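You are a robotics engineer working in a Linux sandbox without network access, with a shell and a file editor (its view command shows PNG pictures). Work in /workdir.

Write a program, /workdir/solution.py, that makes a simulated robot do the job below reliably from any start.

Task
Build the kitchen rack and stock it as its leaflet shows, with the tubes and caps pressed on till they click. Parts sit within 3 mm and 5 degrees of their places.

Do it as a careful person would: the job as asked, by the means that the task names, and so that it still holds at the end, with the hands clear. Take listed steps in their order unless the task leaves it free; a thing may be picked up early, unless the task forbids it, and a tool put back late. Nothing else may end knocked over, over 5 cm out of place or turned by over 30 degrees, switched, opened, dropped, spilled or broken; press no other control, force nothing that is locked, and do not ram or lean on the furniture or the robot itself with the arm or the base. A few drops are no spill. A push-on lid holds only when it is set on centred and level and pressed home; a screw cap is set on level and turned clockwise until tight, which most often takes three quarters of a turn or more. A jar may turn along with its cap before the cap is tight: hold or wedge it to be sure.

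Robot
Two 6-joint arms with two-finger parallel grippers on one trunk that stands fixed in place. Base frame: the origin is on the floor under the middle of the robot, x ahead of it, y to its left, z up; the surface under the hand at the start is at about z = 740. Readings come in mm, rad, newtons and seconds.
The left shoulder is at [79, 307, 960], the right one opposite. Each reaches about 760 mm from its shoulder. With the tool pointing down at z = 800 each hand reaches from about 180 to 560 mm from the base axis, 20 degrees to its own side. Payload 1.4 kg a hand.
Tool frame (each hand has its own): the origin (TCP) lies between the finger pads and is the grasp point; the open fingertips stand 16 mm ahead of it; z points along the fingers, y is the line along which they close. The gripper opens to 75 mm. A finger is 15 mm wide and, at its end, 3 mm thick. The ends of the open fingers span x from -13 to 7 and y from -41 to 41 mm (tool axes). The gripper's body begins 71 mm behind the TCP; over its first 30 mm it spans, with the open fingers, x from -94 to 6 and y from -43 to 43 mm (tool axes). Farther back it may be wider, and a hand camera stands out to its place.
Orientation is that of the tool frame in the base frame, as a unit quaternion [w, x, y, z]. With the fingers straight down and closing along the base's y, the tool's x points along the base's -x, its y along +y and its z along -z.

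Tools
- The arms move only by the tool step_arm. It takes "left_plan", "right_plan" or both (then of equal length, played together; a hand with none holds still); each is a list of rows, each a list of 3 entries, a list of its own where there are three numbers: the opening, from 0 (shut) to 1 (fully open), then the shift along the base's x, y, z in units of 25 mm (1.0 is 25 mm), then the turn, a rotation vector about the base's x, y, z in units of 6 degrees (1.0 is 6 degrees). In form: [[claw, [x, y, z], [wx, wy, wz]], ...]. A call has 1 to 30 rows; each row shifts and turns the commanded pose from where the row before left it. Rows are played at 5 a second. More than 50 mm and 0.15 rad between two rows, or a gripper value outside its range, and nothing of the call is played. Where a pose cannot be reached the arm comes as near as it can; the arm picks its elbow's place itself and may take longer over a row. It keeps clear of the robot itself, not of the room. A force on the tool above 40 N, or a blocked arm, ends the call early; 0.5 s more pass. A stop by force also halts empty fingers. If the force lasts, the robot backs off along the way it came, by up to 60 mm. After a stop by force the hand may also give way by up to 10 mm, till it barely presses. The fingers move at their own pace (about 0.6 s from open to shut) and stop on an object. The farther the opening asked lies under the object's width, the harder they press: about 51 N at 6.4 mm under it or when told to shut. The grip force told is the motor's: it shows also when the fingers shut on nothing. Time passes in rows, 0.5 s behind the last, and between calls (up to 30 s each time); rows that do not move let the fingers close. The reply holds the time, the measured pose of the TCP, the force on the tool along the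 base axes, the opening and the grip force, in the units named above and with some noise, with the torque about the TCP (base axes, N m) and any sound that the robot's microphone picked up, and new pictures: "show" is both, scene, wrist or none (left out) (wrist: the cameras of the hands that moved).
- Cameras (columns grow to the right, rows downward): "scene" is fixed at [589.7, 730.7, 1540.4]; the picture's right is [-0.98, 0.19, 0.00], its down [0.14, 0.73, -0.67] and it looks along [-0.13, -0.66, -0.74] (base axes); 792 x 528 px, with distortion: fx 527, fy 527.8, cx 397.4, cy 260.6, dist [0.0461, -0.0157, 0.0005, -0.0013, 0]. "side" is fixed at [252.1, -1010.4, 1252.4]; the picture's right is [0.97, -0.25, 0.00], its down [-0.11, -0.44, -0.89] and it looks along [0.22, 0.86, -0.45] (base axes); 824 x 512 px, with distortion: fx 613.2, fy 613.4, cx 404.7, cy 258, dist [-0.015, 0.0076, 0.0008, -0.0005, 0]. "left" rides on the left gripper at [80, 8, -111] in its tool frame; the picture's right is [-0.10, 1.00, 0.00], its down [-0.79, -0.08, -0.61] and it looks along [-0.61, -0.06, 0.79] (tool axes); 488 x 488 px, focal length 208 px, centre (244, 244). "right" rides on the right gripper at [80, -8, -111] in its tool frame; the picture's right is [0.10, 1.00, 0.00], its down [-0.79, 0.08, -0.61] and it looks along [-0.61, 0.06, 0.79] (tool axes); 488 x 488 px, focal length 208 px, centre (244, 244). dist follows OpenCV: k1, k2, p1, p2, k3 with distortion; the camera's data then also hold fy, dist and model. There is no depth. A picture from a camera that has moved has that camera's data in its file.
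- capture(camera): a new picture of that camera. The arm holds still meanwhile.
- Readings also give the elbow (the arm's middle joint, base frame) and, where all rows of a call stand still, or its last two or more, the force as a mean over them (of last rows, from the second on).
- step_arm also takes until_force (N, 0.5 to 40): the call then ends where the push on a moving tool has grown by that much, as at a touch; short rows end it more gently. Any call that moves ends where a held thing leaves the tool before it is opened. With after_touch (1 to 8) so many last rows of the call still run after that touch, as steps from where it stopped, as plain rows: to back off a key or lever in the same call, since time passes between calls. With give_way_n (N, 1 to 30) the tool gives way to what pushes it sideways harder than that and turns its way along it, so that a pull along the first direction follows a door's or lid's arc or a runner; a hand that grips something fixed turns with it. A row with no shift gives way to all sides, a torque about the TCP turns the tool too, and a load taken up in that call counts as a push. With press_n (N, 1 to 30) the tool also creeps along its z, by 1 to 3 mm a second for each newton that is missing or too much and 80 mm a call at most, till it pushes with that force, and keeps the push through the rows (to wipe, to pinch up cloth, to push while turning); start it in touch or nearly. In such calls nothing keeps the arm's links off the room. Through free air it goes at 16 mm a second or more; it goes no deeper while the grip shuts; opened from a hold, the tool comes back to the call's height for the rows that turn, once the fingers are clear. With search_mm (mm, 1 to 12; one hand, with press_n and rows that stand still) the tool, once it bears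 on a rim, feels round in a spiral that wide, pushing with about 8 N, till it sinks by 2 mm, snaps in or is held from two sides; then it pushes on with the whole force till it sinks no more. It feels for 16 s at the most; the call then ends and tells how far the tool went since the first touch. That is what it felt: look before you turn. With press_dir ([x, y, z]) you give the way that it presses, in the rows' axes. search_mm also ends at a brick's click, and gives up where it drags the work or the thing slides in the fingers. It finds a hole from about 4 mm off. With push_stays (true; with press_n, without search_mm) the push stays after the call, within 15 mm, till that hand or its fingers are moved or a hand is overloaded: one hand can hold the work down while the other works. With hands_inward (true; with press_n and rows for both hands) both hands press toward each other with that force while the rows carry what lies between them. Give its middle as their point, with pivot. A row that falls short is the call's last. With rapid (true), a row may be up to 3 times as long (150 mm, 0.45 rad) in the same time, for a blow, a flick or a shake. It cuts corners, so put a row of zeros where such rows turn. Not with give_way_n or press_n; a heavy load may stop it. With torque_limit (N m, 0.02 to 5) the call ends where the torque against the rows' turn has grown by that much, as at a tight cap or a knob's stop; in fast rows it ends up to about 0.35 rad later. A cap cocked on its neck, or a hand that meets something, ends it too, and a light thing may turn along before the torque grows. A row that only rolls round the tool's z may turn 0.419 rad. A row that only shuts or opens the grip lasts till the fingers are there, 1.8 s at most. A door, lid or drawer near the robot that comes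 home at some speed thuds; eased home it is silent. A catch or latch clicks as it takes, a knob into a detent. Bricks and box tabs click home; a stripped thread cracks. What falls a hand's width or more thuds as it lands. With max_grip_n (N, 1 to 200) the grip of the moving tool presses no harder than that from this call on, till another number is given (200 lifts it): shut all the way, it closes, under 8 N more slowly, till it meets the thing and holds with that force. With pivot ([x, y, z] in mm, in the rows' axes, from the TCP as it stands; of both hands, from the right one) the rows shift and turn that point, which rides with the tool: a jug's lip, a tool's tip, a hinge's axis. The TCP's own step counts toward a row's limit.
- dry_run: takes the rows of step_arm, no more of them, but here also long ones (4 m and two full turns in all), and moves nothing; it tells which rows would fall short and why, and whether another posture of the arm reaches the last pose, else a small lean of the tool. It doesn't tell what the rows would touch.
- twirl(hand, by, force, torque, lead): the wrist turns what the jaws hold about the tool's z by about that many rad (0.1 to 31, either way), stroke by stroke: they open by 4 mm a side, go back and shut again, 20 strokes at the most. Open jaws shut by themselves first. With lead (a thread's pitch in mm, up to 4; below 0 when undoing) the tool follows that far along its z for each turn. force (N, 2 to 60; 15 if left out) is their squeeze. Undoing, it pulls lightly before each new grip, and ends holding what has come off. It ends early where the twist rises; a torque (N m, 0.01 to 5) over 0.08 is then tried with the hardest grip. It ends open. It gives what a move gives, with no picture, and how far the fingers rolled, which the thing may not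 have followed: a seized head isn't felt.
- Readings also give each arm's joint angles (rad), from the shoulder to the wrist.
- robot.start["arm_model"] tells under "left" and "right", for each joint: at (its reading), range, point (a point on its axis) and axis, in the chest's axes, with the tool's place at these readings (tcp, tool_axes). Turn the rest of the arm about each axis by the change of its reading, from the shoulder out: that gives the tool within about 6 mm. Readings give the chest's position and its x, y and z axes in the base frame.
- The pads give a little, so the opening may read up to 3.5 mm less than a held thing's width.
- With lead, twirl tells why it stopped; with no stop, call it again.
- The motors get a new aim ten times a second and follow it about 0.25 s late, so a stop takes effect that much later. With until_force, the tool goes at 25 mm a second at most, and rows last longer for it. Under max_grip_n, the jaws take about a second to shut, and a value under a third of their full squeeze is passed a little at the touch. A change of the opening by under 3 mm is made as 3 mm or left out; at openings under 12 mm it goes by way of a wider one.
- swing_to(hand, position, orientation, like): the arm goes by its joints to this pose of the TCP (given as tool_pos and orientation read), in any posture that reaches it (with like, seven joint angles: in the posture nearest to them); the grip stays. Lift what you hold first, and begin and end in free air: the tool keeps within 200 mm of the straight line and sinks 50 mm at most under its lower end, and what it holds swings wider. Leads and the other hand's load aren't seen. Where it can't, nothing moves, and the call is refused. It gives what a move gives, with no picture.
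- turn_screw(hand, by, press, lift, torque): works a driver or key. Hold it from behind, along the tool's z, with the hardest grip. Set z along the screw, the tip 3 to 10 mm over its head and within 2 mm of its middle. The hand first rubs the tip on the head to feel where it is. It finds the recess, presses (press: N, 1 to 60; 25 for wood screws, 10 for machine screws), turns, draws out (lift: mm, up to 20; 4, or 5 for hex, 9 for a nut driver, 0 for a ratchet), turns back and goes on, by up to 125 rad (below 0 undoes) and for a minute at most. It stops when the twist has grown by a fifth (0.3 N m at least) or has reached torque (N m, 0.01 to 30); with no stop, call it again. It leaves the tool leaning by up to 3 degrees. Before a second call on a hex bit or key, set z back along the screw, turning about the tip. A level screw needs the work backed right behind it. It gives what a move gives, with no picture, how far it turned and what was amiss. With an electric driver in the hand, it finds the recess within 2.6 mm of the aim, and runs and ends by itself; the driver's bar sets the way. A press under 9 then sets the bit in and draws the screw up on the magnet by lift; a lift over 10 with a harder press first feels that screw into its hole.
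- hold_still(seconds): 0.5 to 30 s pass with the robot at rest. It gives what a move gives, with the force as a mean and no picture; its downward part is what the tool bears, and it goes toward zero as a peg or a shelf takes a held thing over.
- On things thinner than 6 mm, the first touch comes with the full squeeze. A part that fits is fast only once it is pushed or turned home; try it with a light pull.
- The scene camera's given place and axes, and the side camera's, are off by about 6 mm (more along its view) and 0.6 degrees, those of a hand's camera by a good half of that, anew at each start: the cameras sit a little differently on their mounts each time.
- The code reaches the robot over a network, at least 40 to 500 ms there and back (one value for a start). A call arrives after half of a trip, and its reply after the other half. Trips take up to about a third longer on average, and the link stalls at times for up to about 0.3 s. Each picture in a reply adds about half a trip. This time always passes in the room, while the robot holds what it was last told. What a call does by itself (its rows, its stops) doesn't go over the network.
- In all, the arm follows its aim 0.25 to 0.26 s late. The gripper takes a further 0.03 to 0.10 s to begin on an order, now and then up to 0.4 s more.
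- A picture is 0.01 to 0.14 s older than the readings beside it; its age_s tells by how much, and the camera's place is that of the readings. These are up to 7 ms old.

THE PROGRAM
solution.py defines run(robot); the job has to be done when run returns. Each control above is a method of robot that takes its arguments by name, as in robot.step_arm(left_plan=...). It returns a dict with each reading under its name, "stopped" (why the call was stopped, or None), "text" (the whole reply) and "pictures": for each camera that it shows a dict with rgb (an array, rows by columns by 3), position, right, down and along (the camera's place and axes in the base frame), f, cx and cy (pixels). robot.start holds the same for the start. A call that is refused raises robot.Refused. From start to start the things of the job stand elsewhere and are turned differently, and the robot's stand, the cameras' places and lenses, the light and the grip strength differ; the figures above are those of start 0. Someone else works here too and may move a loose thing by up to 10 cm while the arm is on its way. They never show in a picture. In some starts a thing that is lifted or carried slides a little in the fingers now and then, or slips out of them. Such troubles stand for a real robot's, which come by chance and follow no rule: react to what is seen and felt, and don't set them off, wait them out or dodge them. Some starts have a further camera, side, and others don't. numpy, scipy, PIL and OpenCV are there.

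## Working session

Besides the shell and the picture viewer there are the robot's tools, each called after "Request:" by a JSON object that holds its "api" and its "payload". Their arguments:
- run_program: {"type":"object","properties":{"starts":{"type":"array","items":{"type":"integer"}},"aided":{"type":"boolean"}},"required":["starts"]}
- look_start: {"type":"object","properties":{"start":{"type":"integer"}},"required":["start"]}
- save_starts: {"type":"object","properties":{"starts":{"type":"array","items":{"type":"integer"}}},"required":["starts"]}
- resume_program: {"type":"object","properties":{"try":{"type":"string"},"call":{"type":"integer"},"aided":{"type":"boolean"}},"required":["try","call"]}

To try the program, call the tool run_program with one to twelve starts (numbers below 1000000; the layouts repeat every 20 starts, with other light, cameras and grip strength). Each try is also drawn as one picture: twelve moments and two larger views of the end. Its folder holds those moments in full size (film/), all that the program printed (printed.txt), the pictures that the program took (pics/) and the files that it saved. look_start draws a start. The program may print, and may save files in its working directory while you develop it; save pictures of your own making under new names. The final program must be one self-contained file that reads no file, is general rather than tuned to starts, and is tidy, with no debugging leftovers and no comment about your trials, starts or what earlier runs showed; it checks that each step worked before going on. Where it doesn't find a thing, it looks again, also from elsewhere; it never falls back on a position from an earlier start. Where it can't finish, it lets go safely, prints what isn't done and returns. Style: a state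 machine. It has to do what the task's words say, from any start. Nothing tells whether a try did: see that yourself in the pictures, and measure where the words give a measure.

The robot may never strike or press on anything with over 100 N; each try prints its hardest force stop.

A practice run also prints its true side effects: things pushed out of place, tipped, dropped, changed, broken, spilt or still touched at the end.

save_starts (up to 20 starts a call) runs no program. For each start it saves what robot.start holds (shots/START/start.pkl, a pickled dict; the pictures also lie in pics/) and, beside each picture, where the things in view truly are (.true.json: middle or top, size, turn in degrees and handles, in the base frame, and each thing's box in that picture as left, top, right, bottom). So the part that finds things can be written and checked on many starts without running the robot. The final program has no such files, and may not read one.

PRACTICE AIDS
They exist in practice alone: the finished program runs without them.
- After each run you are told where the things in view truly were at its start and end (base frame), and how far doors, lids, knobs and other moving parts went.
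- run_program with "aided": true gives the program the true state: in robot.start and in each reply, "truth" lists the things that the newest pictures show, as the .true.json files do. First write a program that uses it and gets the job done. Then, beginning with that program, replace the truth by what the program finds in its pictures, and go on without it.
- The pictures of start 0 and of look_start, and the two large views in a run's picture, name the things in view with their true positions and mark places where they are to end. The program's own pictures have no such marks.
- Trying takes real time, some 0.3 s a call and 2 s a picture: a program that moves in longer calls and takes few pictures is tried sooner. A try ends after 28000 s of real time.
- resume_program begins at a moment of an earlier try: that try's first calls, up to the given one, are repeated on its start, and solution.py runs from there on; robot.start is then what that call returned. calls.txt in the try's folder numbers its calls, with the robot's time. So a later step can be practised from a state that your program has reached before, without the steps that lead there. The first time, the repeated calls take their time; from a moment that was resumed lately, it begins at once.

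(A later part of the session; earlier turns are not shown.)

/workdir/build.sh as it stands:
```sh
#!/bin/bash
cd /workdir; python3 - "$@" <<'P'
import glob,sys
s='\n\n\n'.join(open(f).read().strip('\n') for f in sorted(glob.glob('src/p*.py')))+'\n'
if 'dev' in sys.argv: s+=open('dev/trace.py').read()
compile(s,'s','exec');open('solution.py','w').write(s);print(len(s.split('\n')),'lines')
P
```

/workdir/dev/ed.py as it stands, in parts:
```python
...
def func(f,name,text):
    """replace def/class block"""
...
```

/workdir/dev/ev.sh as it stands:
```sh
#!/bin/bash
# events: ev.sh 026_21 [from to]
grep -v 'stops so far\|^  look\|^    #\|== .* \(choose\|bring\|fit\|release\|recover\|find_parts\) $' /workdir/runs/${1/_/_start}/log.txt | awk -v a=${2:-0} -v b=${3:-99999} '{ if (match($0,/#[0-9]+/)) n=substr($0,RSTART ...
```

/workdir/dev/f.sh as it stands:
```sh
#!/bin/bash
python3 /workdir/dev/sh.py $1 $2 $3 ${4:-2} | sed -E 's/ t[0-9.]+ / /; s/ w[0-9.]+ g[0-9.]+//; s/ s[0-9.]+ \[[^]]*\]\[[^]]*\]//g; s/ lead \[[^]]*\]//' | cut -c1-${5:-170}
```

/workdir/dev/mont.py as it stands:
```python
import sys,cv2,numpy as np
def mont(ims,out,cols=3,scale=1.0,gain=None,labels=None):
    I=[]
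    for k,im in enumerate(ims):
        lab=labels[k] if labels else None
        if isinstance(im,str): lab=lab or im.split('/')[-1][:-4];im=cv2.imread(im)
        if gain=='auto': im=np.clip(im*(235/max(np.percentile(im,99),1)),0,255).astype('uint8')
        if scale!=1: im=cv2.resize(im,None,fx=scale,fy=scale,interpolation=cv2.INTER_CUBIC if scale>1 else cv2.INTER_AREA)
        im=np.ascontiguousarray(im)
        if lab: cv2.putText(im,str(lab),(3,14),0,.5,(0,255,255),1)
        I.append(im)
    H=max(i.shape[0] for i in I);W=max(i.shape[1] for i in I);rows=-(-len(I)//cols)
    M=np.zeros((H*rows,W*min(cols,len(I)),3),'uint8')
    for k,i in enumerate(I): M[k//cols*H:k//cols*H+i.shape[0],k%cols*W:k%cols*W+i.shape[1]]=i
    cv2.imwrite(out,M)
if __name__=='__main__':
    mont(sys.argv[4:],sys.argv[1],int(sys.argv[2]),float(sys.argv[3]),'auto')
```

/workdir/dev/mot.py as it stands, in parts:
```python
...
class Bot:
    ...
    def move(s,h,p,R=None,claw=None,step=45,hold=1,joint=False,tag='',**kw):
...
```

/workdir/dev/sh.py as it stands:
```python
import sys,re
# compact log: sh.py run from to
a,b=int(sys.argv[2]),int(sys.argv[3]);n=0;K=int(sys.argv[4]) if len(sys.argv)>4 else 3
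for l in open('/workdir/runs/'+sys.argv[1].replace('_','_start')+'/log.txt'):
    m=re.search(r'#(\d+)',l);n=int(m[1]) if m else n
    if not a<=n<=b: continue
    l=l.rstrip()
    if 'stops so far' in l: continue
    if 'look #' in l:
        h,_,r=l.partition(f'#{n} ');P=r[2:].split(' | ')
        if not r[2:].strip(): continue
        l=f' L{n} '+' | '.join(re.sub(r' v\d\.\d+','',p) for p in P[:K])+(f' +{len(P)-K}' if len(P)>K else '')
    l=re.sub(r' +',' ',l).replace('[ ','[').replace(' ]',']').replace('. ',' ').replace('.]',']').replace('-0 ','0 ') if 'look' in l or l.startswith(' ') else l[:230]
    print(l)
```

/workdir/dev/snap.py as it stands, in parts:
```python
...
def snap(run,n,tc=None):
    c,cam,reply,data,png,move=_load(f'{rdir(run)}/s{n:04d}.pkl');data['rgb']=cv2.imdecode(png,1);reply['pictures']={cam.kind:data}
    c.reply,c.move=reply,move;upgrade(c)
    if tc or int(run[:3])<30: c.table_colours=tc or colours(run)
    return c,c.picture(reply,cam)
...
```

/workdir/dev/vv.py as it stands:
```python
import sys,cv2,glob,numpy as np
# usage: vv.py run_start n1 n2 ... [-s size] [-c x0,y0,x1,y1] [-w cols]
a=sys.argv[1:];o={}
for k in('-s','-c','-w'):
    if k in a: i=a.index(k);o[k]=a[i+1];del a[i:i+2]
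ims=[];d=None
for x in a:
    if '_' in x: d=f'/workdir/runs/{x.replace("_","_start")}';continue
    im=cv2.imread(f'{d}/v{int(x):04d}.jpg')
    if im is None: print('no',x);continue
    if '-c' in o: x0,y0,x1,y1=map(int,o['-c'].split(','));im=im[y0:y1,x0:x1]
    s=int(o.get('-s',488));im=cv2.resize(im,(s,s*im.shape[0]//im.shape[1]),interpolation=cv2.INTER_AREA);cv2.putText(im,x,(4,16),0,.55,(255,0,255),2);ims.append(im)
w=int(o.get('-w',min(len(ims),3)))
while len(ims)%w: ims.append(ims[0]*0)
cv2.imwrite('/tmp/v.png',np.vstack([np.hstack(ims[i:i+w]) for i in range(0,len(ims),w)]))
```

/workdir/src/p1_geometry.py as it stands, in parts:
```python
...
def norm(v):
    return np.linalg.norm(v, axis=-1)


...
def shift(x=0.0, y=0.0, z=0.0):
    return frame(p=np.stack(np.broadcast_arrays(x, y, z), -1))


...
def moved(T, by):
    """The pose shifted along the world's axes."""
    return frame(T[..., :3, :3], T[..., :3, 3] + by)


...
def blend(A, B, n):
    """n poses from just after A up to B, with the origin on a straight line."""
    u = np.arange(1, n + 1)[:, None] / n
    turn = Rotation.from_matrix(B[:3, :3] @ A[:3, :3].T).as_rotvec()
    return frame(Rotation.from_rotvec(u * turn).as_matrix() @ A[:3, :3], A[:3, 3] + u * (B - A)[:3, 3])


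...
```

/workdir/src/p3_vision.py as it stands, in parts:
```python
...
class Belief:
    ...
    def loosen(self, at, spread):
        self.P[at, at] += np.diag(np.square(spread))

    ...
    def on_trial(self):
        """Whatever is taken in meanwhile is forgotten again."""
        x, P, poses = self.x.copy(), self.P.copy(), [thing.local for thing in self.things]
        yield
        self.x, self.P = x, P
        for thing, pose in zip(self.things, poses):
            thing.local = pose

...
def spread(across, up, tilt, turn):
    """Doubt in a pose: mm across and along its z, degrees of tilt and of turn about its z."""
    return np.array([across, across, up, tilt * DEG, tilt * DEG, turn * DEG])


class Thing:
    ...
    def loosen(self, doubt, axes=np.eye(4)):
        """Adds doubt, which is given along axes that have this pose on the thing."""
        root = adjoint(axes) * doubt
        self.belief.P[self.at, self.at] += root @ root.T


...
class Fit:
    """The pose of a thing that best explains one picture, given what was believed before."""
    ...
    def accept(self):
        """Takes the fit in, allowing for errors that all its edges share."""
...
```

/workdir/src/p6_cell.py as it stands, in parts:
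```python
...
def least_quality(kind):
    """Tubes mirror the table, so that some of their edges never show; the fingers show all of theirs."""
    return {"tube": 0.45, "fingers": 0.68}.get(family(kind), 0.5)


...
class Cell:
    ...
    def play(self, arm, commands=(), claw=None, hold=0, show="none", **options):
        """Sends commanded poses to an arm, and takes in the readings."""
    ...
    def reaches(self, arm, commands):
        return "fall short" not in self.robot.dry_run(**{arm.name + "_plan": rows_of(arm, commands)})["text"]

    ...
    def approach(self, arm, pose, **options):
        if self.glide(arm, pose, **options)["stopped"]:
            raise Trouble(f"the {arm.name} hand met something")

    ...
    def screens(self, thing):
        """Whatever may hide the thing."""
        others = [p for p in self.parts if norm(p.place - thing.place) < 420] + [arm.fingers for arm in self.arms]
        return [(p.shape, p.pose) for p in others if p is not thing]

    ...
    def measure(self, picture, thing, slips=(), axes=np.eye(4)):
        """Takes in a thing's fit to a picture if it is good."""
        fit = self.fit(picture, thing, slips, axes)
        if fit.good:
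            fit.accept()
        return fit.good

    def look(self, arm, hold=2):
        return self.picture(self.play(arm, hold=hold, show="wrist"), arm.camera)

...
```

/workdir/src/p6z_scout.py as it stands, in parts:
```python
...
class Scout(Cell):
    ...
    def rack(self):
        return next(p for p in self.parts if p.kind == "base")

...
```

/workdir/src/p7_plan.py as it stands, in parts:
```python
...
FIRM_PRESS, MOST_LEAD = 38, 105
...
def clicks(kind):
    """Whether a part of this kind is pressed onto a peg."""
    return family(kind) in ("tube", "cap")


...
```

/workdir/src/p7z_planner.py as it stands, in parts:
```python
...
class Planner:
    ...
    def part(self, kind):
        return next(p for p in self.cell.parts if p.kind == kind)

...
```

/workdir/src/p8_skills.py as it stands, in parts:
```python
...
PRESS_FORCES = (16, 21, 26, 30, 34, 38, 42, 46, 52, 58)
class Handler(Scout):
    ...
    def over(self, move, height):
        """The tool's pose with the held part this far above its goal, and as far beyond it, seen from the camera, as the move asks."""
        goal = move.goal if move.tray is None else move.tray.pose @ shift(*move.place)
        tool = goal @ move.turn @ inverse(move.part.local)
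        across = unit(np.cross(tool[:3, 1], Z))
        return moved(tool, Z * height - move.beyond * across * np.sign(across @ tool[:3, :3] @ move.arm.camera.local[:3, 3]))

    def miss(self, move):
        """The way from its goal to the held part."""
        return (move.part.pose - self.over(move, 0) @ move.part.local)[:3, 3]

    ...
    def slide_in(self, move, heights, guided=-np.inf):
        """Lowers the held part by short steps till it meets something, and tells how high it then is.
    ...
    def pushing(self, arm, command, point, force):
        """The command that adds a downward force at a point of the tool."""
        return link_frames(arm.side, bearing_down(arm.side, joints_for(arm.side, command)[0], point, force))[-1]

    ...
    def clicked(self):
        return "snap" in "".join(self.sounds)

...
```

```bash
cd /workdir/runs; grep -h '!!.*force on the tool' 03[0-2]_start*/log.txt 02[4-9]_start*/log.txt 2>/dev/null | sed -E 's/\(the readings.*measured one//' | grep -c snap;  grep '!!.*force on the tool' 03[0-2]_start*/log.txt 02[4-9]_start*/log.txt 2>/dev/null | sed -E 's/\(the readings.*measured one//; s/the force on the tool passed its limit//' | cut -c1-140 | head -40; sed -n 80,140p ../dev/trace.py
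```

```text
1
030_start40/log.txt:   !! #636 t1184.8 stopped in row 18 (left hand):  at 46 N  
030_start40/log.txt:   !! #639 t1191.5 stopped in row 7 (left hand):  at 47 N  
030_start42/log.txt:   !! #323 t609.3 stopped in row 4 (left hand):  at 40 N  
030_start42/log.txt:   !! #332 t621.7 stopped in row 3 (left hand):  at 47 N  
030_start42/log.txt:   !! #334 t624.3 stopped in row 2 (left hand):  at 47 N  
030_start42/log.txt:   !! #738 t1282.2 stopped in row 1 (right hand):  at 43 N  
030_start42/log.txt:   !! #834 t1429.5 stopped in row 2 (right hand):  at 45 N  
030_start42/log.txt:   !! #836 t1431.5 stopped in row 1 (right hand):  at 40 N  
030_start45/log.txt:   !! #1622 t6866.2 stopped in row 2 (left hand):  at 42 N  
030_start45/log.txt:   !! #1766 t7502.7 stopped in row 3 (left hand):  at 46 N  
030_start48/log.txt:   !! #122 t270.0 stopped in row 5 (right hand):  at 47 N  
032_start70/log.txt:   !! #303 t821.8 stopped in row 9 (left hand):  at 40 N  
032_start70/log.txt:   !! #305 t823.7 stopped in row 2 (left hand):  at 40 N  
032_start70/log.txt:   !! #352 t987.2 stopped in row 4 (left hand):  at 40 N  
032_start70/log.txt:   !! #924 t1882.5 stopped in row 3 (right hand):  at 42 N  
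032_start70/log.txt:   !! #955 t1911.9 stopped in row 4 (right hand):  at 40 N  snap
032_start72/log.txt:   !! #790 t1349.3 stopped in row 4 (left hand):  at 41 N  
032_start72/log.txt:   !! #870 t1550.1 stopped in row 2 (left hand):  at 46 N  
032_start72/log.txt:   !! #972 t1746.0 stopped in row 3 (left hand):  at 41 N  
032_start72/log.txt:   !! #1050 t1908.1 stopped in row 2 (left hand):  at 46 N  
032_start72/log.txt:   !! #1088 t2006.7 stopped in row 2 (left hand):  at 41 N  
032_start72/log.txt:   !! #1194 t2221.8 stopped in row 5 (left hand):  at 42 N  
032_start72/log.txt:   !! #1227 t2313.9 stopped in row 2 (left hand):  at 42 N  
032_start72/log.txt:   !! #1268 t2412.5 stopped in row 4 (left hand):  at 41 N  
032_start76/log.txt:   !! #625 t1124.8 stopped in row 3 (right hand):  at 49 N  
026_start21/log.txt:   !! #627 t1210.1 stopped in row 3 (left hand):  at 40 N  
026_start21/log.txt:   !! #655 t1257.1 stopped in row 3 (left hand):  at 42 N  
026_start21/log.txt:   !! #657 t1261.2 stopped in row 6 (left hand):  at 47 N  
026_start21/log.txt:   !! #667 t1278.8 stopped in row 3 (left hand):  at 47 N  
026_start21/log.txt:   !! #677 t1296.2 stopped in row 4 (left hand):  at 41 N  
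026_start21/log.txt:   !! #687 t1313.6 stopped in row 4 (left hand):  at 41 N  pop
026_start21/log.txt:   !! #697 t1331.0 stopped in row 4 (left hand):  at 42 N  pop
026_start21/log.txt:   !! #707 t1348.3 stopped in row 4 (left hand):  at 41 N  pop
026_start21/log.txt:   !! #717 t1365.8 stopped in row 4 (left hand):  at 41 N  
026_start21/log.txt:   !! #727 t1383.2 stopped in row 4 (left hand):  at 42 N  
026_start21/log.txt:   !! #737 t1401.4 stopped in row 5 (left hand):  at 40 N  
026_start21/log.txt:   !! #747 t1419.9 stopped in row 5 (left hand):  at 40 N  
026_start31/log.txt:   !! #528 t863.0 stopped in row 5 (right hand):  at 40 N  
026_start31/log.txt:   !! #545 t910.2 stopped in row 5 (right hand):  at 40 N  
026_start31/log.txt:   !! #585 t1016.2 stopped in row 5 (right hand):  at 40 N  
class _P(pickle.Pickler):
    def persistent_id(s,o):
        if isinstance(o,_Spy): return 'robot'
        if isinstance(o,Shape):
            for k,v in SHAPES.items():
                if v is o: return 'S'+k
        if isinstance(o,type) and globals().get(o.__name__) is o and o.__module__==Job.__module__: return 'C'+o.__name__
def _save(job,state,f):
    with open(f,'wb') as o: _P(o).dump((job,state,job.cell.robot.n))
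def _load(f,robot):
    class U(pickle.Unpickler):
        def persistent_load(s,p): return robot if p=='robot' else SHAPES[p[1:]] if p[0]=='S' else globals()[p[1:]]
    return U(open(f,'rb')).load()
def run(robot):
    out=sys.stdout;sys.stdout=open('log.txt','w',buffering=1);R=_Spy(robot);_patch();t0=time.process_time()
    try:
        if robot.start['t']>1:
            job,state,R.n=_load(open('/workdir/dev/resume.txt').read().strip(),R)
            for a in job.cell.arms: a.read(robot.start)
            state=getattr(job,state)
            while state is not None: state=job.step(state)
        else: Job(R).run()
    except BaseException: traceback.print_exc(file=sys.stdout)
    _flush();print('END t',R.last['t'],'calls',R.n,'cpu',round(time.process_time()-t0))
    L=open('log.txt').read().split('\n');print('\n'.join([l[:150] for l in L if l and l[0] not in ' ='][-8:]),file=out)
```

View /tmp/v.png

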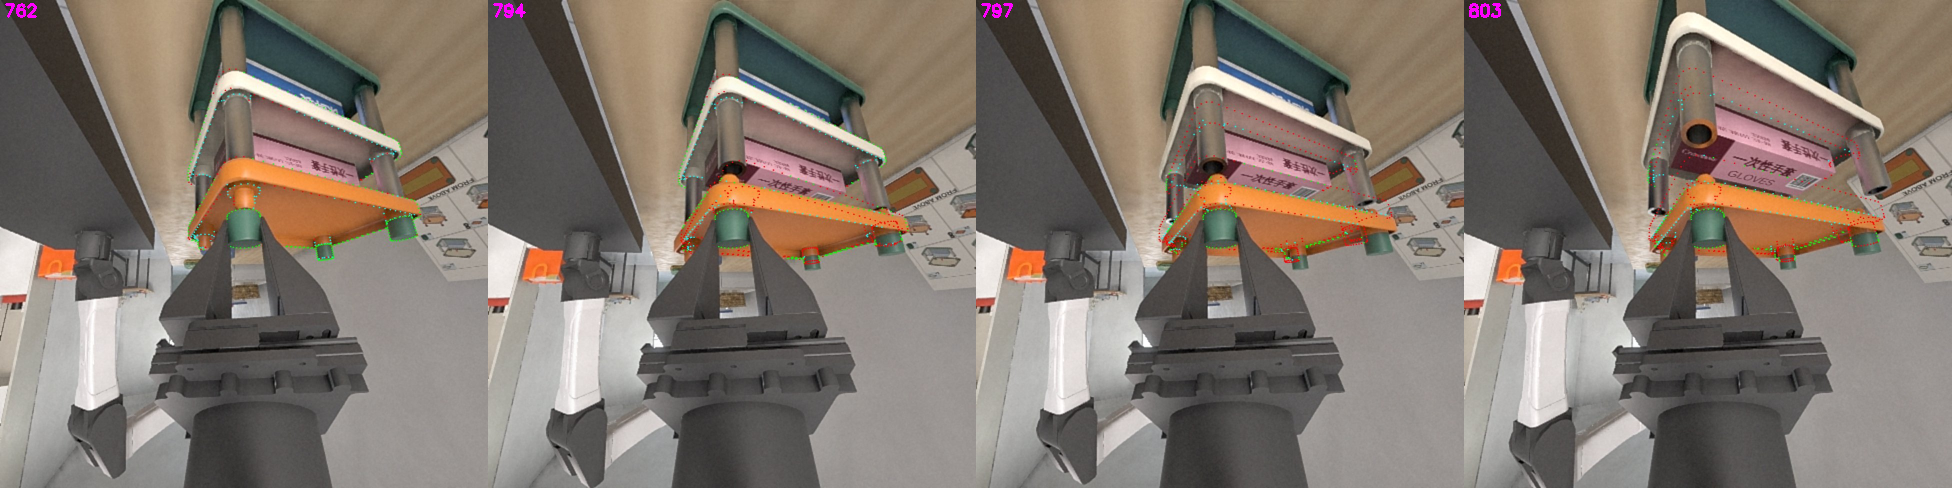

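```bash
cd /workdir; cat > solution.py <<'E'
def run(robot):
    print({k:v for k,v in robot.start.items() if k in('t','heard','text','stopped')})
    r=robot.step_arm(left_plan=[[0,[0,0,0],[0,0,0]]],show='none')
    print(r['text'][-600:])
E
```

```text
(no output)
```

Request:
{"api": "resume_program", "payload": {"try": "032_start72", "call": 789}}

```text
start 72: the program ran to its end; ended at 1349 s after 1 calls; force stops 0; side effects: rack cap1 is still touched; picture: runs/033_start72/film.png
truly, at the start (base frame, mm): rack base middle [557.0, 42.0, 757.0], turned -93.0 degrees; rack shelf middle [769.0, 348.0, 762.0], turned 176.0 degrees; rack shelf middle [753.0, -378.0, 762.0], turned -95.0 degrees; food bag box middle [561.0, 413.0, 765.0], turned -63.0 degrees; glove box middle [629.0, -166.0, 758.0], turned -30.0 degrees; baking paper box middle [696.0, 16.0, 760.0], turned -87.0 degrees; long tube middle [295.0, 27.0, 751.0], turned -39.0 degrees; short tube middle [506.0, -312.0, 751.0], turned 103.0 degrees; corner cap middle [328.0, 179.0, 750.0], turned 91.0 degrees; long tube middle [487.0, 225.0, 751.0], turned 176.0 degrees; short tube middle [438.0, 131.0, 751.0], turned -154.0 degrees; corner cap middle [672.0, 234.0, 750.0], turned -13.0 degrees; long tube middle [376.0, 280.0, 751.0], turned -60.0 degrees; short tube middle [428.0, -390.0, 751.0], turned -56.0 degrees; corner cap middle [416.0, -281.0, 750.0], turned 9.0 degrees; long tube middle [580.0, 225.0, 751.0], turned 22.0 degrees
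truly, at the end (base frame, mm): rack base middle [382.0, 3.0, 757.0], turned 170.0 degrees; rack shelf middle [382.0, 3.0, 856.0], turned 170.0 degrees; rack shelf middle [381.0, 4.0, 934.0], turned -10.0 degrees; food bag box middle [381.0, 2.0, 772.0], turned -10.0 degrees; glove box middle [381.0, 2.0, 868.0], turned -10.0 degrees; baking paper box middle [389.0, 391.0, 760.0], turned 16.0 degrees; long tube middle [466.0, -70.0, 804.0], turned -86.0 degrees; short tube middle [466.0, -69.0, 894.0], turned -82.0 degrees; corner cap middle [486.0, 42.0, 953.0], turned 171.0 degrees; long tube middle [486.0, 40.0, 804.0], turned 85.0 degrees; short tube middle [486.0, 41.0, 894.0], turned -143.0 degrees; corner cap middle [297.0, 76.0, 953.0], turned -80.0 degrees; long tube middle [297.0, 75.0, 803.0], turned 84.0 degrees; short tube middle [297.0, 75.0, 894.0], turned -49.0 degrees; corner cap middle [416.0, -281.0, 750.0], turned 9.0 degrees; long tube middle [277.0, -35.0, 804.0], turned 32.0 degrees
{'stopped': None, 'text': 'every row is in reach', 't': 1348.0}
133, 0.0, 2.126, 0.642, 1.244, -0.499]
left_elbow: [48.2, 309.0, 1222.0]
right_tool_pos: [281.7, -519.4, 1025.6]
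right_orientation: [0.125, 0.361, 0.922, -0.062]
right_ft_force: [0.9, -0.3, 0.1]
right_mean force: [0.13, -0.19, 0.25]
right_torque: [-0.01, -0.03, 0.04]
right_gripper_width: 41.9
right_grasp_force: 0.0
right_joint angles: [-0.768, 0.075, 0.0, 1.555, 1.232, 1.588, -0.023]
right_elbow: [88.9, -326.9, 1223.0]
left joints allow a turn about the tool's z of: [1.571, -2.793]
chest position: [-0.4, -0.2, 960.0]
chest axes: [[1.0, 0.0, 0.0003], [0.0, 1.0, 0.0001], [-0.0003, -0.0001, 1.0]]
```

```bash
cd /workdir; cat > solution.py <<'E'
def run(robot):
    print({k:v for k,v in robot.start.items() if k in('t','heard','stopped','left_tool_pos')})
    for i in range(3):
        r=robot.step_arm(left_plan=[[0,[0,0,0],[0,0,0]]],show='none')
        print({k:v for k,v in r.items() if k in('t','heard','stopped','left_tool_pos','left_ft_force')})
E
sed -n '536,546p' runs/032_start72/log.txt | cut -c1-200
```

```text
  look #762 l cap q0.93 n16 s0.5 [ 0.3 -0.  -0.1][-0.  -0.3 -0. ] T[-2  1 -2]t1/1 | orange s q0.79 n127 s1.4 [ 0.9  0.  -0.5][ 0.1 -0.   0. ] T[-2  3 -2]y1t0/0 | beige sh q0.80 n82 s0.9 [0.1 0.3 0.2][
== #767 t1328.8 fit 
    #768 t1330.0 miss [-1.   0.7 13.3] [0.2 0.  0.1] lead [-2.5 -1.8 -3.8] F[ 3.7 -2.3  1.8] w22.6 g58.9
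    #769 t1331.3 miss [-0.9  0.6 12.9] [0.2 0.1 0.1] lead [-1.4 -2.  -4.4] F[ 0.8 -0.8  2.3] w22.6 g59.2
    #770 t1332.6 miss [-0.5 -0.3  9.5] [-0.1 -0.1 -0. ] lead [-1.1 -2.1 -5.1] F[ 0.9 -0.5  2.3] w22.6 g59.2
    #771 t1333.8 miss [-0.5 -0.3  3.9] [-0.2 -0.2  0. ] lead [-1.  -2.  -3.6] F[ 0.8 -0.7  2.2] w22.6 g59.1
    #772 t1335.1 miss [-0.2 -0.2  2.9] [-0.4 -0.   0. ] lead [-1.5 -2.3 -4.3] F[ 0.4 -1.5  2. ] w22.6 g59.5
    #774 t1336.7 miss [-2.   2.7 -1.4] [-0.   0.6  0.2] lead [-19.   16.6 -19.6] F[-0.4 -1.1 12.6] w22.6 g59.5
    #776 t1338.3 miss [-2.5  3.4 -3.3] [0.2 0.9 0.3] lead [-24.7  23.1 -22.9] F[ 0.5 -1.2 17.5] w22.6 g59.2
    #778 t1339.9 miss [-3.8  4.3 -6.5] [0.5 1.3 0.2] lead [-30.2  29.2 -24.6] F[ 1.1 -2.1 16.8] w22.6 g58.9
    #780 t1341.5 miss [-5.3  4.8 -8.3] [0.8 1.4 0.2] lead [-33.1  35.6 -26.4] F[ 2.2 -1.2 19.1] w22.6 g59.8
```

Request:
{"api": "resume_program", "payload": {"try": "032_start72", "call": 776}}

```text
start 72: the program ran to its end; ended at 1341 s after 3 calls; force stops 0; side effects: rack cap1 is still touched; picture: runs/034_start72/film.png
truly, at the start (base frame, mm): rack base middle [557.0, 42.0, 757.0], turned -93.0 degrees; rack shelf middle [769.0, 348.0, 762.0], turned 176.0 degrees; rack shelf middle [753.0, -378.0, 762.0], turned -95.0 degrees; food bag box middle [561.0, 413.0, 765.0], turned -63.0 degrees; glove box middle [629.0, -166.0, 758.0], turned -30.0 degrees; baking paper box middle [696.0, 16.0, 760.0], turned -87.0 degrees; long tube middle [295.0, 27.0, 751.0], turned -39.0 degrees; short tube middle [506.0, -312.0, 751.0], turned 103.0 degrees; corner cap middle [328.0, 179.0, 750.0], turned 91.0 degrees; long tube middle [487.0, 225.0, 751.0], turned 176.0 degrees; short tube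 middle [438.0, 131.0, 751.0], turned -154.0 degrees; corner cap middle [672.0, 234.0, 750.0], turned -13.0 degrees; long tube middle [376.0, 280.0, 751.0], turned -60.0 degrees; short tube middle [428.0, -390.0, 751.0], turned -56.0 degrees; corner cap middle [416.0, -281.0, 750.0], turned 9.0 degrees; long tube middle [580.0, 225.0, 751.0], turned 22.0 degrees
truly, at the end (base frame, mm): rack base middle [382.0, 2.0, 757.0], turned 170.0 degrees; rack shelf middle [382.0, 3.0, 856.0], turned 170.0 degrees; rack shelf middle [382.0, 3.0, 934.0], turned -10.0 degrees; food bag box middle [381.0, 2.0, 772.0], turned -10.0 degrees; glove box middle [381.0, 2.0, 868.0], turned -10.0 degrees; baking paper box middle [389.0, 391.0, 760.0], turned 16.0 degrees; long tube middle [466.0, -70.0, 804.0], turned -86.0 degrees; short tube middle [466.0, -69.0, 894.0], turned -82.0 degrees; corner cap middle [486.0, 41.0, 953.0], turned 171.0 degrees; long tube middle [486.0, 40.0, 804.0], turned 85.0 degrees; short tube middle [486.0, 41.0, 894.0], turned -143.0 degrees; corner cap middle [297.0, 76.0, 954.0], turned -80.0 degrees; long tube middle [297.0, 75.0, 804.0], turned 84.0 degrees; short tube middle [297.0, 75.0, 894.0], turned -49.0 degrees; corner cap middle [416.0, -281.0, 750.0], turned 9.0 degrees; long tube middle [277.0, -35.0, 804.0], turned 32.0 degrees
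{'stopped': None, 't': 1338.3, 'left_tool_pos': [296.5, 83.2, 956.2]}
{'stopped': None, 't': 1339.1, 'left_tool_pos': [296.5, 83.2, 956.2], 'left_ft_force': [-0.3, -0.5, 18.3]}
{'stopped': None, 't': 1340.0, 'left_tool_pos': [296.5, 83.2, 956.2], 'left_ft_force': [1.1, -1.8, 17.8]}
{'stopped': None, 't': 1340.8, 'left_tool_pos': [296.5, 83.2, 956.2], 'left_ft_force': [-0.1, -1.2, 18.8]}
```

```bash
cd /workdir; ./build.sh dev; sed -n 1,125p src/p3_vision.py; cat dev/snap.py dev/ed.py; grep -n 'def spread' -A8 src/p1_geometry.py src/p3*.py
```

```text
2592 lines
# ---------------------------------------------------------------- belief and pictures

class Belief:
    """One Gaussian over the errors of the arms, the cameras and the parts' places."""

    def __init__(self):
        self.x, self.P = np.zeros(0), np.zeros((0, 0))
        self.things = []

    def add(self, spread, mean=0.0):
        at = slice(len(self.x), len(self.x) + len(spread))
        self.x = np.r_[self.x, np.zeros(len(spread)) + mean]
        self.P = np.pad(self.P, (0, len(spread)))
        self.forget(at, spread)
        return at

    def forget(self, at, spread):
        self.P[at], self.P[:, at] = 0, 0
        self.P[at, at] = np.diag(np.square(spread))

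    def loosen(self, at, spread):
        self.P[at, at] += np.diag(np.square(spread))

    def replace(self, at, G):
        """From now on these six errors are G times those of before."""
        PG = self.P @ G.T
        self.P[:, at], self.P[at] = PG, PG.T
        self.P[at, at] = G @ PG

    def columns(self, at, block):
        J = np.zeros((6, len(self.x)))
        J[:, at] = block
        return J

    @contextlib.contextmanager
    def on_trial(self):
        """Whatever is taken in meanwhile is forgotten again."""
        x, P, poses = self.x.copy(), self.P.copy(), [thing.local for thing in self.things]
        yield
        self.x, self.P = x, P
        for thing, pose in zip(self.things, poses):
            thing.local = pose

    def update(self, G, step, information):
        """Takes in a fit that moved the twist G x by step and added this information on it."""
        PG = self.P @ G.T
        S = G @ PG
        self.x += PG @ np.linalg.solve(S + 1e-12 * np.eye(6), step)
        self.P -= PG @ np.linalg.solve(information @ S + np.eye(6), information) @ PG.T
        self.P = (self.P + self.P.T) / 2
        for thing in self.things:
            change = nudge(self.x[thing.at])
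            thing.local, self.x[thing.at] = thing.local @ change, 0
            into_new_axes = adjoint(inverse(change))
            self.P[thing.at] = into_new_axes @ self.P[thing.at]
            self.P[:, thing.at] = self.P[:, thing.at] @ into_new_axes.T


def spread(across, up, tilt, turn):
    """Doubt in a pose: mm across and along its z, degrees of tilt and of turn about its z."""
    return np.array([across, across, up, tilt * DEG, tilt * DEG, turn * DEG])


class Thing:
    """Anything with a pose, given in the world or in a parent (a hand or another thing)."""

    def __init__(self, belief, kind, shape, pose, doubt, parent=None):
        self.belief, self.kind, self.shape = belief, kind, shape
        self.local, self.parent, self.at = pose, parent, belief.add(doubt)
        belief.things.append(self)

    @property
    def pose(self):
        return self.local if self.parent is None else self.parent.pose @ self.local

    @property
    def place(self):
        return self.pose[:3, 3]

    def jacobian(self):
        J = self.belief.columns(self.at, adjoint(self.pose))
        return J if self.parent is None else J + self.parent.jacobian()

    def put(self, local, doubt, parent=None):
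        self.local, self.parent = local, parent
        self.belief.forget(self.at, doubt)

    def loosen(self, doubt, axes=np.eye(4)):
        """Adds doubt, which is given along axes that have this pose on the thing."""
        root = adjoint(axes) * doubt
        self.belief.P[self.at, self.at] += root @ root.T


class Picture:
    """A camera's picture, with its colours measured against the table's."""

    def __init__(self, data, camera, table_colour):
        self.camera, self.silhouettes = camera, {}
        self.rgb = data["rgb"].astype(np.float32)
        self.size = np.array(self.rgb.shape[1::-1])
        self.focal, self.centre = data["f"], np.array([data["cx"], data["cy"]]) - 0.5
        soft = cv2.GaussianBlur(self.rgb, (0, 0), 1.0)
        self.noise = 1.0 + 2.0 * np.median(np.abs(self.rgb - soft)[::3, ::3])
        self.light = soft.mean(2) + 2
        self.table_colour = np.float32(table_colour)
        self.colour = np.log(soft[..., [0, 2]] + 2) - np.log(soft[..., 1:2] + 2) - self.table_colour

    def true_table_colour(self, hand):
        """The colour that most of the table has in this picture."""
        grid = np.mgrid[240:720:8, -520:580:8, TABLE_Z:TABLE_Z + 1].reshape(3, -1).T
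        local = apply(inverse(self.camera.pose), grid)
        colours, found = self.lookup(self.colour, local[self.lookup(~self.covered([hand]), local)]), np.zeros(2)
        for width in (0.25, 0.15, 0.1, 0.1):
            found = np.median(colours[norm(colours - found) < width], 0)
        return self.table_colour + found

    def project(self, points):
        """Pixels of points given in the camera's axes."""
        return points[..., :2] / np.maximum(points[..., 2:], 1) * self.focal + self.centre

    def pixels(self, points, border=3):
        uv = self.project(points)
        return uv, (points[..., 2] > 15) & (uv > border).all(-1) & (uv < self.size - 1 - border).all(-1)

    def likeness(self, colours, window=(slice(None), slice(None))):
from core import *
import core,types
class _Dummy: pass
def _load(f):
    class U(pickle.Unpickler):
        def persistent_load(s,p): return None if p=='robot' else SHAPES[p[1:]] if p[0]=='S' else getattr(core,p[1:])
    return U(open(f,'rb')).load()
def rdir(run): return '/workdir/runs/'+run.replace('_','_start')
@functools.cache
def colours(run):
    o={}
    for n in snaps(run)[1::-1]:
        c,p=snap(run,n,dict(left=USUAL_TABLE,right=USUAL_TABLE));o[p.camera.kind]=p.true_table_colour(p.camera.parent.fingers)
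    return o
def snap(run,n,tc=None):
    c,cam,reply,data,png,move=_load(f'{rdir(run)}/s{n:04d}.pkl');data['rgb']=cv2.imdecode(png,1);reply['pictures']={cam.kind:data}
    c.reply,c.move=reply,move;upgrade(c)
    if tc or int(run[:3])<30: c.table_colours=tc or colours(run)
    return c,c.picture(reply,cam)
def upgrade(c):
    if not hasattr(c,'unsafe'):
        c.unsafe=[];c.lost={}
        if not hasattr(c.belief,'things'): c.belief.things=[*c.parts,c.probe]+[t for a in c.arms for t in (a.fingers,a.camera)]
        for p in c.parts:
            if not hasattr(p,'evidence'): p.evidence=-3 if p.kind=='short tube' else 3
def snaps(run): return sorted(int(f[-8:-4]) for f in glob.glob(rdir(run)+'/s[0-9]*.pkl'))
def ck(run,name): return _load(glob.glob(f'{rdir(run)}/ck{name}*.pkl')[0])
COL={'base':(60,160,60),'beige shelf':(170,200,210),'orange shelf':(40,130,240),'cap':(0,120,0),'blue box':(220,120,40),'pink box':(200,120,240),'yellow box':(0,210,230),'long tube':(60,60,60),'short tube':(140,140,140)}
def topmap(c,s='',sc=2.5):
    W,H=int(1600/sc),int(950/sc);im=np.full((H,W,3),255,'uint8');px=lambda p:np.int32(np.c_[(800-p[:,1])/sc,(1000-p[:,0])/sc])
    if getattr(c,'to_edge',None) is not None:
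        G=TABLE_GRID.reshape(-1,3)
        for u,e,f in zip(px(G),c.to_edge.ravel(),c.to_unseen.ravel()):
            if e==0: cv2.circle(im,tuple(map(int,u)),2,(170,170,255) if f<0 else (225,225,225),-1)
    for t in c.parts: cv2.fillConvexPoly(im,cv2.convexHull(px(apply(t.pose,t.shape.corners))),COL[t.kind])
    for y in (300,-300): cv2.circle(im,tuple(map(int,px(np.array([[60,y,0]]))[0])),int(600/sc),(200,200,200),1)
    cv2.putText(im,str(s),(5,20),0,.6,(0,0,0));cv2.rectangle(im,(0,0),(W-1,H-1),(0,0,0));return im
def start_of(run):
    import json
    o,_=snap(run,0);pics={}
    for k in('left','right'):
        d=json.load(open(f'{rdir(run)}/pics/000_{k}.json'));d['rgb']=cv2.imread(f'{rdir(run)}/pics/000_{k}.png')[...,::-1];pics[k]=d
    class R: start=dict(o.reply,pictures=pics)
    return R
import glob
def sub(f,a,b,n=1):
    f=glob.glob(f'/workdir/src/{f}_*.py')[0] if '/' not in f else f
    s=open(f).read(); assert a in s,(f,a); assert n==0 or s.count(a)==1,(f,a,s.count(a)); open(f,'w').write(s.replace(a,b))
def func(f,name,text):
    """replace def/class block"""
    import re
    f=glob.glob(f'/workdir/src/{f}_*.py')[0];L=open(f).read().split('\n')
    I=[i for i,l in enumerate(L) if re.match(rf'\s*(def|class) {name}\b',l)];assert len(I)==1,(name,I);i=I[0];ind=len(L[i])-len(L[i].lstrip());j=i+1
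    while j<len(L) and (not L[j].strip() or len(L[j])-len(L[j].lstrip())>ind): j+=1
    while not L[j-1].strip(): j-=1
    if not text.strip():
        while L[i-1].strip().startswith('@'): i-=1
        while not L[i-1].strip(): i-=1
    L[i:j]=text.strip('\n').split('\n') if text.strip() else [];open(f,'w').write('\n'.join(L))
src/p3_vision.py:59:def spread(across, up, tilt, turn):
src/p3_vision.py-60-    """Doubt in a pose: mm across and along its z, degrees of tilt and of turn about its z."""
src/p3_vision.py-61-    return np.array([across, across, up, tilt * DEG, tilt * DEG, turn * DEG])
src/p3_vision.py-62-
src/p3_vision.py-63-
src/p3_vision.py-64-class Thing:
src/p3_vision.py-65-    """Anything with a pose, given in the world or in a parent (a hand or another thing)."""
src/p3_vision.py-66-
src/p3_vision.py-67-    def __init__(self, belief, kind, shape, pose, doubt, parent=None):
```

```bash
cd /workdir/dev; python3 - <<'E'
from ed import *
func('p8','press_on','''
    def press_on(self, move):
        """Slides a tube or cap over its peg and presses harder and harder till it clicks."""
        arm = move.arm
        self.sounds.clear()
        deepest = self.slide_in(move, (14, 12, 9, 5, 2), 11)
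        light = arm.command if deepest < 11 else arm.reading
        pushes = [self.pushing(arm, light, move.part.local[:3, 3], force) for force in PRESS_FORCES if deepest < 11]
        while pushes and not self.reaches(arm, pushes):
            pushes.pop()
        for count, push in enumerate(pushes):
            if self.clicked() or (deepest > 7 and count > 1) or norm((push - arm.reading)[:3, 3]) > MOST_LEAD:
                break
            self.play(arm, blend(arm.command, push, 2), hold=2)
            deepest = self.miss(move)[2]
        self.play(arm, blend(arm.command, light, 3), hold=2)
        self.rack.loosen(spread(1.5, 0.1, 0.02, 0.7))
        home = self.clicked() or (deepest < 5 and self.is_fast(move))
        if home and self.miss(move)[2] > 3:
            self.approach(arm, self.over(move, 0), hold=1)
        return home

    def is_fast(self, move):
        """Tries a part that gave no click with a short pull; if it is fast all the same, its tray rises with it."""
        arm, tray = move.arm, move.tray
        for _ in range(3):
            if self.miss(move)[2] < 7:
                self.approach(arm, moved(arm.pose, Z * (9 - self.miss(move)[2])), hold=2)
        picture, fits = self.look(arm), []
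        self.measure(picture, move.part)
        rise = self.miss(move)[2]
        for lifted in 0, rise:
            with self.belief.on_trial():
                tray.local = tray.local @ shift(z=lifted)
                tray.loosen(spread(2, 1.5, 1.5, 1), shift(*move.place))
                fit = Fit(picture, tray, self.screens(tray))
                fit.accept()
                fits.append((fit.quality, self.miss(move)[2]))
        quality, gap = max(fits)
        return quality > least_quality(tray.kind) and gap < min(3, rise / 2)
''')
E
cd ..; ./build.sh dev; cd dev; cat core.py | head -20; cat > pt.py <<'E'
from snap import *
import sys
def test(run,n):
    c,p=snap(run,n);move=c.move;tray=move.tray
    c.measure(p,move.part);rise=c.miss(move)[2];fits=[]
    for lifted in 0,rise:
        with c.belief.on_trial():
            tray.local=tray.local@shift(z=lifted);tray.loosen(spread(2,1.5,1.5,1),shift(*move.place))
            fit=Fit(p,tray,c.screens(tray));fit.accept();fits.append((round(fit.quality,2),round(c.miss(move)[2],1)))
    print(run,n,move.part.kind,round(rise,1),np.array(fits).tolist())
for n in (762,794): test('032_72',n)
E
python3 pt.py
```

```text
2613 lines
import glob
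for _f in sorted(glob.glob('/workdir/src/p*.py')):
    exec(compile(open(_f).read(),_f,'exec'),globals())
import pickle,sys
sys.path.insert(0,'/workdir/dev')
from mont import mont
np.set_printoptions(precision=2,suppress=True,linewidth=170)
def bright(rgb): return np.clip((rgb[...,::-1]/max(np.percentile(rgb,99),1))**.8*240,0,255).astype('uint8')
def draw(pic,fits,sc=3,crop=True,pad=12):
    im=cv2.resize(bright(pic.rgb),None,fx=sc,fy=sc,interpolation=cv2.INTER_CUBIC);U=[]
    for F in fits:
        if not len(F.outline.points): continue
        uv=F.outline.pixels(F.pose);U.append(uv);met=getattr(F,'met',np.zeros(len(uv)))
        if len(met)!=len(uv): met=np.zeros(len(uv))
        for u,b,m in zip(uv,F.outline.border,met): cv2.circle(im,tuple(np.int32(((u+.5)*sc-.5)*16)),15,((0,255,0) if b else (255,255,0)) if m>.4 else (0,0,255),-1,cv2.LINE_AA,4)
    if crop and U:
        U=np.vstack(U);a=np.int32(np.maximum(U.min(0)-pad,0)*sc);b=np.int32((U.max(0)+pad)*sc);im=im[a[1]:b[1],a[0]:b[0]]
    return np.ascontiguousarray(im)
032_72 762 cap 17.7 [[0.81, 18.1], [0.62, 13.1]]
032_72 794 cap 22.7 [[0.43, 18.7], [0.83, 0.3]]
```

```bash
cd /workdir/dev; ./ev.sh 032_76 560 1100 60
```

```text
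#618 short tube right cost -2 from [262 -170 750] to [273 44 894] beige shelf grip 15 open 40/40 sl 77 98
 ?? #625 stopped in row 3 (right hand): the force on the tool passed its limit at 49 N (the readings are from after the stop); the commanded pose is n
 !! #625 stopped in row 3 (right hand): the force on the tool passed its limit at 49 N (the readings are from after the stop); the commanded pose is n
take: the right hand met something
#632 short tube right cost -2 from [343 -517 750] to [275 -135 895] beige shelf grip 14 open 40/40 sl 102 95
 ?? #693 stopped in row 3 (right hand): the arm was blocked; the commanded pose is now the measured one
 !! #693 stopped in row 3 (right hand): the arm was blocked; the commanded pose is now the measured one 
fit: the right hand met something
#706 short tube right cost -1 from [260 -165 750] to [455 10 896] beige shelf grip 2 open 40/40 sl 104 39
 !! #715 thud
#741 short tube right cost -0 from [345 -520 750] to [324 -168 897] beige shelf grip 15 open 40/40 sl 80 54
#777 short tube right cost 1 from [419 -222 751] to [289 -61 896] beige shelf grip 1 open 40/40 sl 111 111
take: things have moved around the short tube
choose: no way to bring a short tube
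choose: not found: short tube
choose: no way to bring a short tube
choose: no way to bring a short tube
choose: no way to bring a short tube
choose: no way to bring a short tube
#888 tow short tube right [336 -196 751] way [-28 -9 0] z [-0, 0, -0]
#897 short tube right cost 23 from [303 -206 751] to [344 -496 750] table grip 15 open 75/40 sl 44 67
#918 short tube right cost 5 from [344 -494 750] to [290 -61 897] beige shelf grip 5 open 40/40 sl 35 90
#968 pink box right cost -3 from [510 -407 740] to [395 -81 852] beige shelf grip 9 open 75/75 sl 79 109
#995 orange shelf right cost -2 from [753 -375 751] to [394 -79 926] beige shelf grip 66 open 20/20 sl 33 115
#1029 cap right cost -3 from [403 119 739] to [502 -109 945] orange shelf grip 4 open 42/42 sl 42 65
#1066 cap right cost -2 from [320 -376 739] to [473 1 944] orange shelf grip 5 open 42/42 sl 102 60
#1098 cap right cost -1 from [384 172 739] to [316 -160 945] orange shelf grip 4 open 42/42 sl 36 111
```

```bash
cd /workdir/dev; ./ev.sh 032_76 380 620 12; ./f.sh 032_76 490 632 2 210 | grep -v '^ #.*miss' | head -60
```

```text
#403 short tube right cost -3 from [408 -193 750] to [473 35 894] beige shelf grip 2 open 40/40 sl 113 39
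fit: the short tube does not go home
#618 short tube right cost -2 from [262 -170 750] to [273 44 894] beige shelf grip 15 open 40/40 sl 77 98
 L496 short tu NO q0.32 n46 T[-16 2 46]t68/1 | short tu NO q0.46 n47 T[-16 2 46]t68/1 +5
 L499 short tu NO q0.29 n46 T[-17 1 46]t68/1 | short tu NO q0.26 n46 T[-17 1 46]t68/1 +5
 L531 short tu NO q0.23 n50 T[-18 2 49]t59/1 | short tu NO q0.35 n46 T[-18 2 49]t59/1 +6
 L534 short tu NO q0.22 n50 T[-18 2 50]t60/1 | short tu NO q0.40 n49 T[-18 2 50]t60/1 +6
 L537 short tu NO q0.38 n50 T[-18 1 50]t60/1 | short tu NO q0.40 n47 T[-18 1 50]t60/1 +6
 L540 short tu NO q0.30 n47 T[-18 2 49]t60/1 | short tu NO q0.43 n48 T[-18 2 49]t60/1 +6
 L574 short tu NO q0.34 n51 T[-18 3 49]t60/1 | short tu NO q0.47 n49 T[-18 3 49]t60/1 +6
 L577 short tu NO q0.32 n50 T[-18 3 51]t60/1 | short tu NO q0.46 n51 T[-18 3 51]t60/1 +6
fit: the short tube does not go home
== #605 recover
 L610 short tu NO q0.31 n46 T[14 -52 17]t149/89 | short tu NO q0.31 n48 T[14 -52 17]t149/89 +2
 #616 F[-1.5 0.1 2.7]
 L618 short tu NO q0.36 n53 T[8 -36 0]t90/90 | short tu q0.57 n47 s3.6 f0.76 [-1.9 1.2 -34.7][4.5 0 -0] T[-4 -6 0]t90/90
== #618 find_parts
== #618 choose
== #618 take short tube right cost -2.5 from [ 262.4 -170.1  750.9] to [273.5  44.3 894.8] beige shelf grip 15 at [0. 0. 0.] open 40.0/40.0 z [-0.15, 0.73, -0.67] -> z [-0.42, 0.52, -0.75] x [-0.47, 0.58, 0.66]
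 L621 short tu q0.74 n70 s2.0 f0.56 [-1.5 0.7 3.4][2.3 0.2 -0] T[-5 -3 1]t87/90
 L623 short tu q0.77 n69 T[-8 -1 1]t87/90 | short tu NO q0.61 n68 s1.7 f0.53 [0.4 8.5 1][-10.5 0.2 0] T[-9 0 1]t87/90
 ?? #625 stopped in row 3 (right hand): the force on the tool passed its limit at 49 N (the readings are from after the stop); the commanded pose is now the measured one
 !! #625 stopped in row 3 (right hand): the force on the tool passed its limit at 49 N (the readings are from after the stop); the commanded pose is now the measured one
take: the right hand met something
== #625 recover
 L632 beige sh NO q0.67 n111 T[-5 -56 7]y8t5/0 | beige sh NO q0.63 n113 T[25 -56 7]y8t5/0 +80
== #632 find_parts
== #632 choose
== #632 take short tube right cost -2.6 from [ 343.4 -517.3  750.9] to [ 275.2 -135.4  895.8] beige shelf grip 14 at [0. 0. 0.] open 40.0/40.0 z [0.51, -0.39, -0.77] -> z [-0.0, 0.77, -0.64] x [-0.01, 0.64, 0.7
```

```bash
cd /workdir/dev; ./f.sh 032_76 400 470 3 250 | head -60; python3 vv.py 032_76 406 408 412 414 417 420 -s 488 -w 3
```

```text
 #400 miss [1.4 -0.4 -0.4] [0.3 -0.4 -0.3] F[1.9 2.9 0.3]
== #400 release
 #401 miss [0.8 -0.7 -0.2] [0.1 -0.2 -0.3] F[-1.9 -2.6 -0.3]
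 L403 beige sh q0.98 n12 T[-4 -3 -1]y-0t0/1 | short tu q0.91 n43
== #403 choose
== #403 take short tube right cost -3.6 from [ 408.6 -193.   750.9] to [473.9  35.2 894.6] beige shelf grip 2 at [ 0.  0. 16.] open 40.0/40.0 z [-0.18, 0.43, -0.88] -> z [0.79, -0.4, -0.46] x [-0.42, 0.2, -0.89] slack 113 3
 L406 short tu NO q0.58 n50 T[-7 -3 0]t90/90 | short tu q0.69 n50 s2.0 f0.72 [-2.3 2.4 1][-1.3 -0.1 -0] T[-4 -3 0]t90/90 | short tu q0.75 n62 s3.1 f0.68 [-1.2 0.4 1.5][1.5 0.2 0.4] T[-4 1 0]t90/90
 L408 short tu q0.63 n50 s3.1 f0.68 [-2.6 -0.7 0.5][0.9 -0.1 -0.2] T[-5 -4 0]t90/90 | short tu q0.66 n64 s1.9 f0.66 [-0.4 0 0.1][0.6 0.1 0.1] T[-4 1 0]t90/90
 #414 F[4 -0.5 -0.4]
 L416 short tu NO q0.13 n38 T[-4 -5 -21]t125/90 | short tu NO q0.15 n38 T[-4 -5 -21]t125/90 | short tu NO q0.22 n47 T[-4 -5 -21]t125/90 +1
== #416 bring
 L419 short tu NO q0.42 n49 T[-24 9 6]t154/0 | short tu NO q0.55 n49 T[-24 9 6]t154/0 | short tu NO q0.46 n49 T[-24 9 6]t154/0 +3
 L422 short tu NO q0.65 n52 T[-26 9 5]t153/1 | short tu q0.68 n51 T[-27 6 3]t153/3 | short tu NO q0.44 n49 T[-26 9 5]t153/1 +4
 L425 short tu q0.71 n51 T[-25 7 4]t155/1 | beige sh q0.81 n68 T[-3 -3 -1]y-1t0/1 | base q0.88 n14 T[-4 -2 -2]y-1t0/0 +1
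 L428 short tu q0.70 n51 T[-25 8 3]t155/1 | beige sh q0.81 n64 T[-3 -3 -1]y-1t0/1 | base q0.84 n14 T[-4 -2 -2]y-1t0/0 +1
 L431 short tu q0.69 n51 T[-25 7 3]t155/1 | beige sh q0.84 n64 T[-3 -3 -1]y-1t0/1 | base q0.82 n14 T[-4 -2 -2]y-1t0/0 +1
== #432 fit
 #433 miss [0.2 -1 14.9] [-0.3 0.1 0.2] F[3 6.9 0.8]
 #434 miss [0.6 -0.3 13.6] [0 0 0.1] F[1.7 3.5 1.4]
 #435 miss [0.2 -1.1 7.6] [-0.1 0 -0] F[3 5.5 1.4]
 #436 miss [0.2 -1.2 5.9] [-0.1 0 -0.2] F[3.4 7.1 1.4]
 #437 miss [0.5 -0.9 2.6] [-0.1 0 -0.2] F[3.1 6.5 2.4]
 #439 miss [-19.2 6.9 -26.1] [2.1 6.6 0.6] F[-3.7 -3.5 4]
 #441 miss [-32.9 9.8 -40.9] [3 10.8 0.9] F[-1.2 -2.2 1.9]
 #443 miss [-38.3 8.9 -46.6] [2.8 12.3 0.9] F[-3.1 -5.7 4.5]
 #445 miss [-43.7 8.3 -52.7] [2.8 13.8 0.8] F[-3.2 -6.1 4.4]
 #447 miss [-48.6 10.5 -57.8] [3.4 15.2 1] F[0 -1.6 8]
 #449 miss [-52.7 11.1 -62] [3.5 16.5 1] F[-2.1 -5.8 8.5]
 #451 miss [-55.5 11.2 -65] [3.7 17.2 1] F[-0.1 -4.3 11]
 #453 miss [-57.1 11.6 -66.1] [3.8 17.6 1] F[3 0.9 18]
 #455 miss [-59 23.7 -72.2] [6.5 18.5 1.6] F[3.3 0.1 20.9]
 #457 miss [-61.6 40.5 -79] [10.2 19.8 2.2] F[4 0.6 22.7]
 #458 miss [-2.1 1 -4.2] [0.8 0.9 -0.6] F[1.9 3.7 -1.4]
 #459 miss [3 3.2 36.7] [1.4 -0.9 0] F[1.8 3 1]
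 #460 miss [0.3 -4.5 24.3] [-0.9 0.5 0.3] F[2.2 5.5 1.5]
 #461 miss [1.3 -3.9 24.1] [-0.9 0.4 0.4] F[0.5 2.5 -0]
 L461 short tu NO q0.22 n51 T[-14 1 40]t70/1 | short tu NO q0.17 n51 T[-14 1 40]t70/1 | short tu NO q0.38 n47 T[-14 1 40]t70/1 +4
 #462 miss [2.8 -3.5 23] [-0.9 0.3 0.4] F[2.1 5.6 1.2]
 #463 miss [4.4 -1.4 21.9] [0 -0.3 -0.1] F[2.1 2.6 1.6]
 #464 miss [4.5 -1.2 21.3] [0 -0.3 -0.1] F[2.2 4.7 1.6]
 L464 short tu NO q0.14 n47 T[-15 0 40]t70/1 | short tu NO q0.20 n51 T[-15 0 40]t70/1 | short tu NO q0.32 n47 T[-15 0 40]t70/1 +4
 #465 miss [3.2 -3.6 13.4] [-0.3 0.1 -0.3] F[4 7 0.5]
 #466 miss [4.8 -0.7 18.4] [0.4 -0.4 -0.3] F[1.6 2.3 -1.4]
 #467 miss [3.2 -1.5 16.3] [0.1 -0.2 -0.2] F[4.8 7.6 0.8]
 #468 miss [2 -2.9 14.1] [-0.2 0 -0.1] F[5.1 9.3 0.8]
 #469 miss [2.9 -1.3 14.1] [0.1 -0.3 -0] F[3.5 7.3 1.3]
 #470 miss [2.8 -1.5 10.2] [-0.1 -0.1 0] F[3.5 7.1 1.1]
no 412
no 414
no 417
no 420[ WARN:0@0.028] global loadsave.cpp:275 findDecoder imread_('/workdir/runs/032_start76/v0412.jpg'): can't open/read file: check file path/integrity
[ WARN:0@0.028] global loadsave.cpp:275 findDecoder imread_('/workdir/runs/032_start76/v0414.jpg'): can't open/read file: check file path/integrity
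[ WARN:0@0.028] global loadsave.cpp:275 findDecoder imread_('/workdir/runs/032_start76/v0417.jpg'): can't open/read file: check file path/integrity
[ WARN:0@0.028] global loadsave.cpp:275 findDecoder imread_('/workdir/runs/032_start76/v0420.jpg'): can't open/read file: check file path/integrity
```

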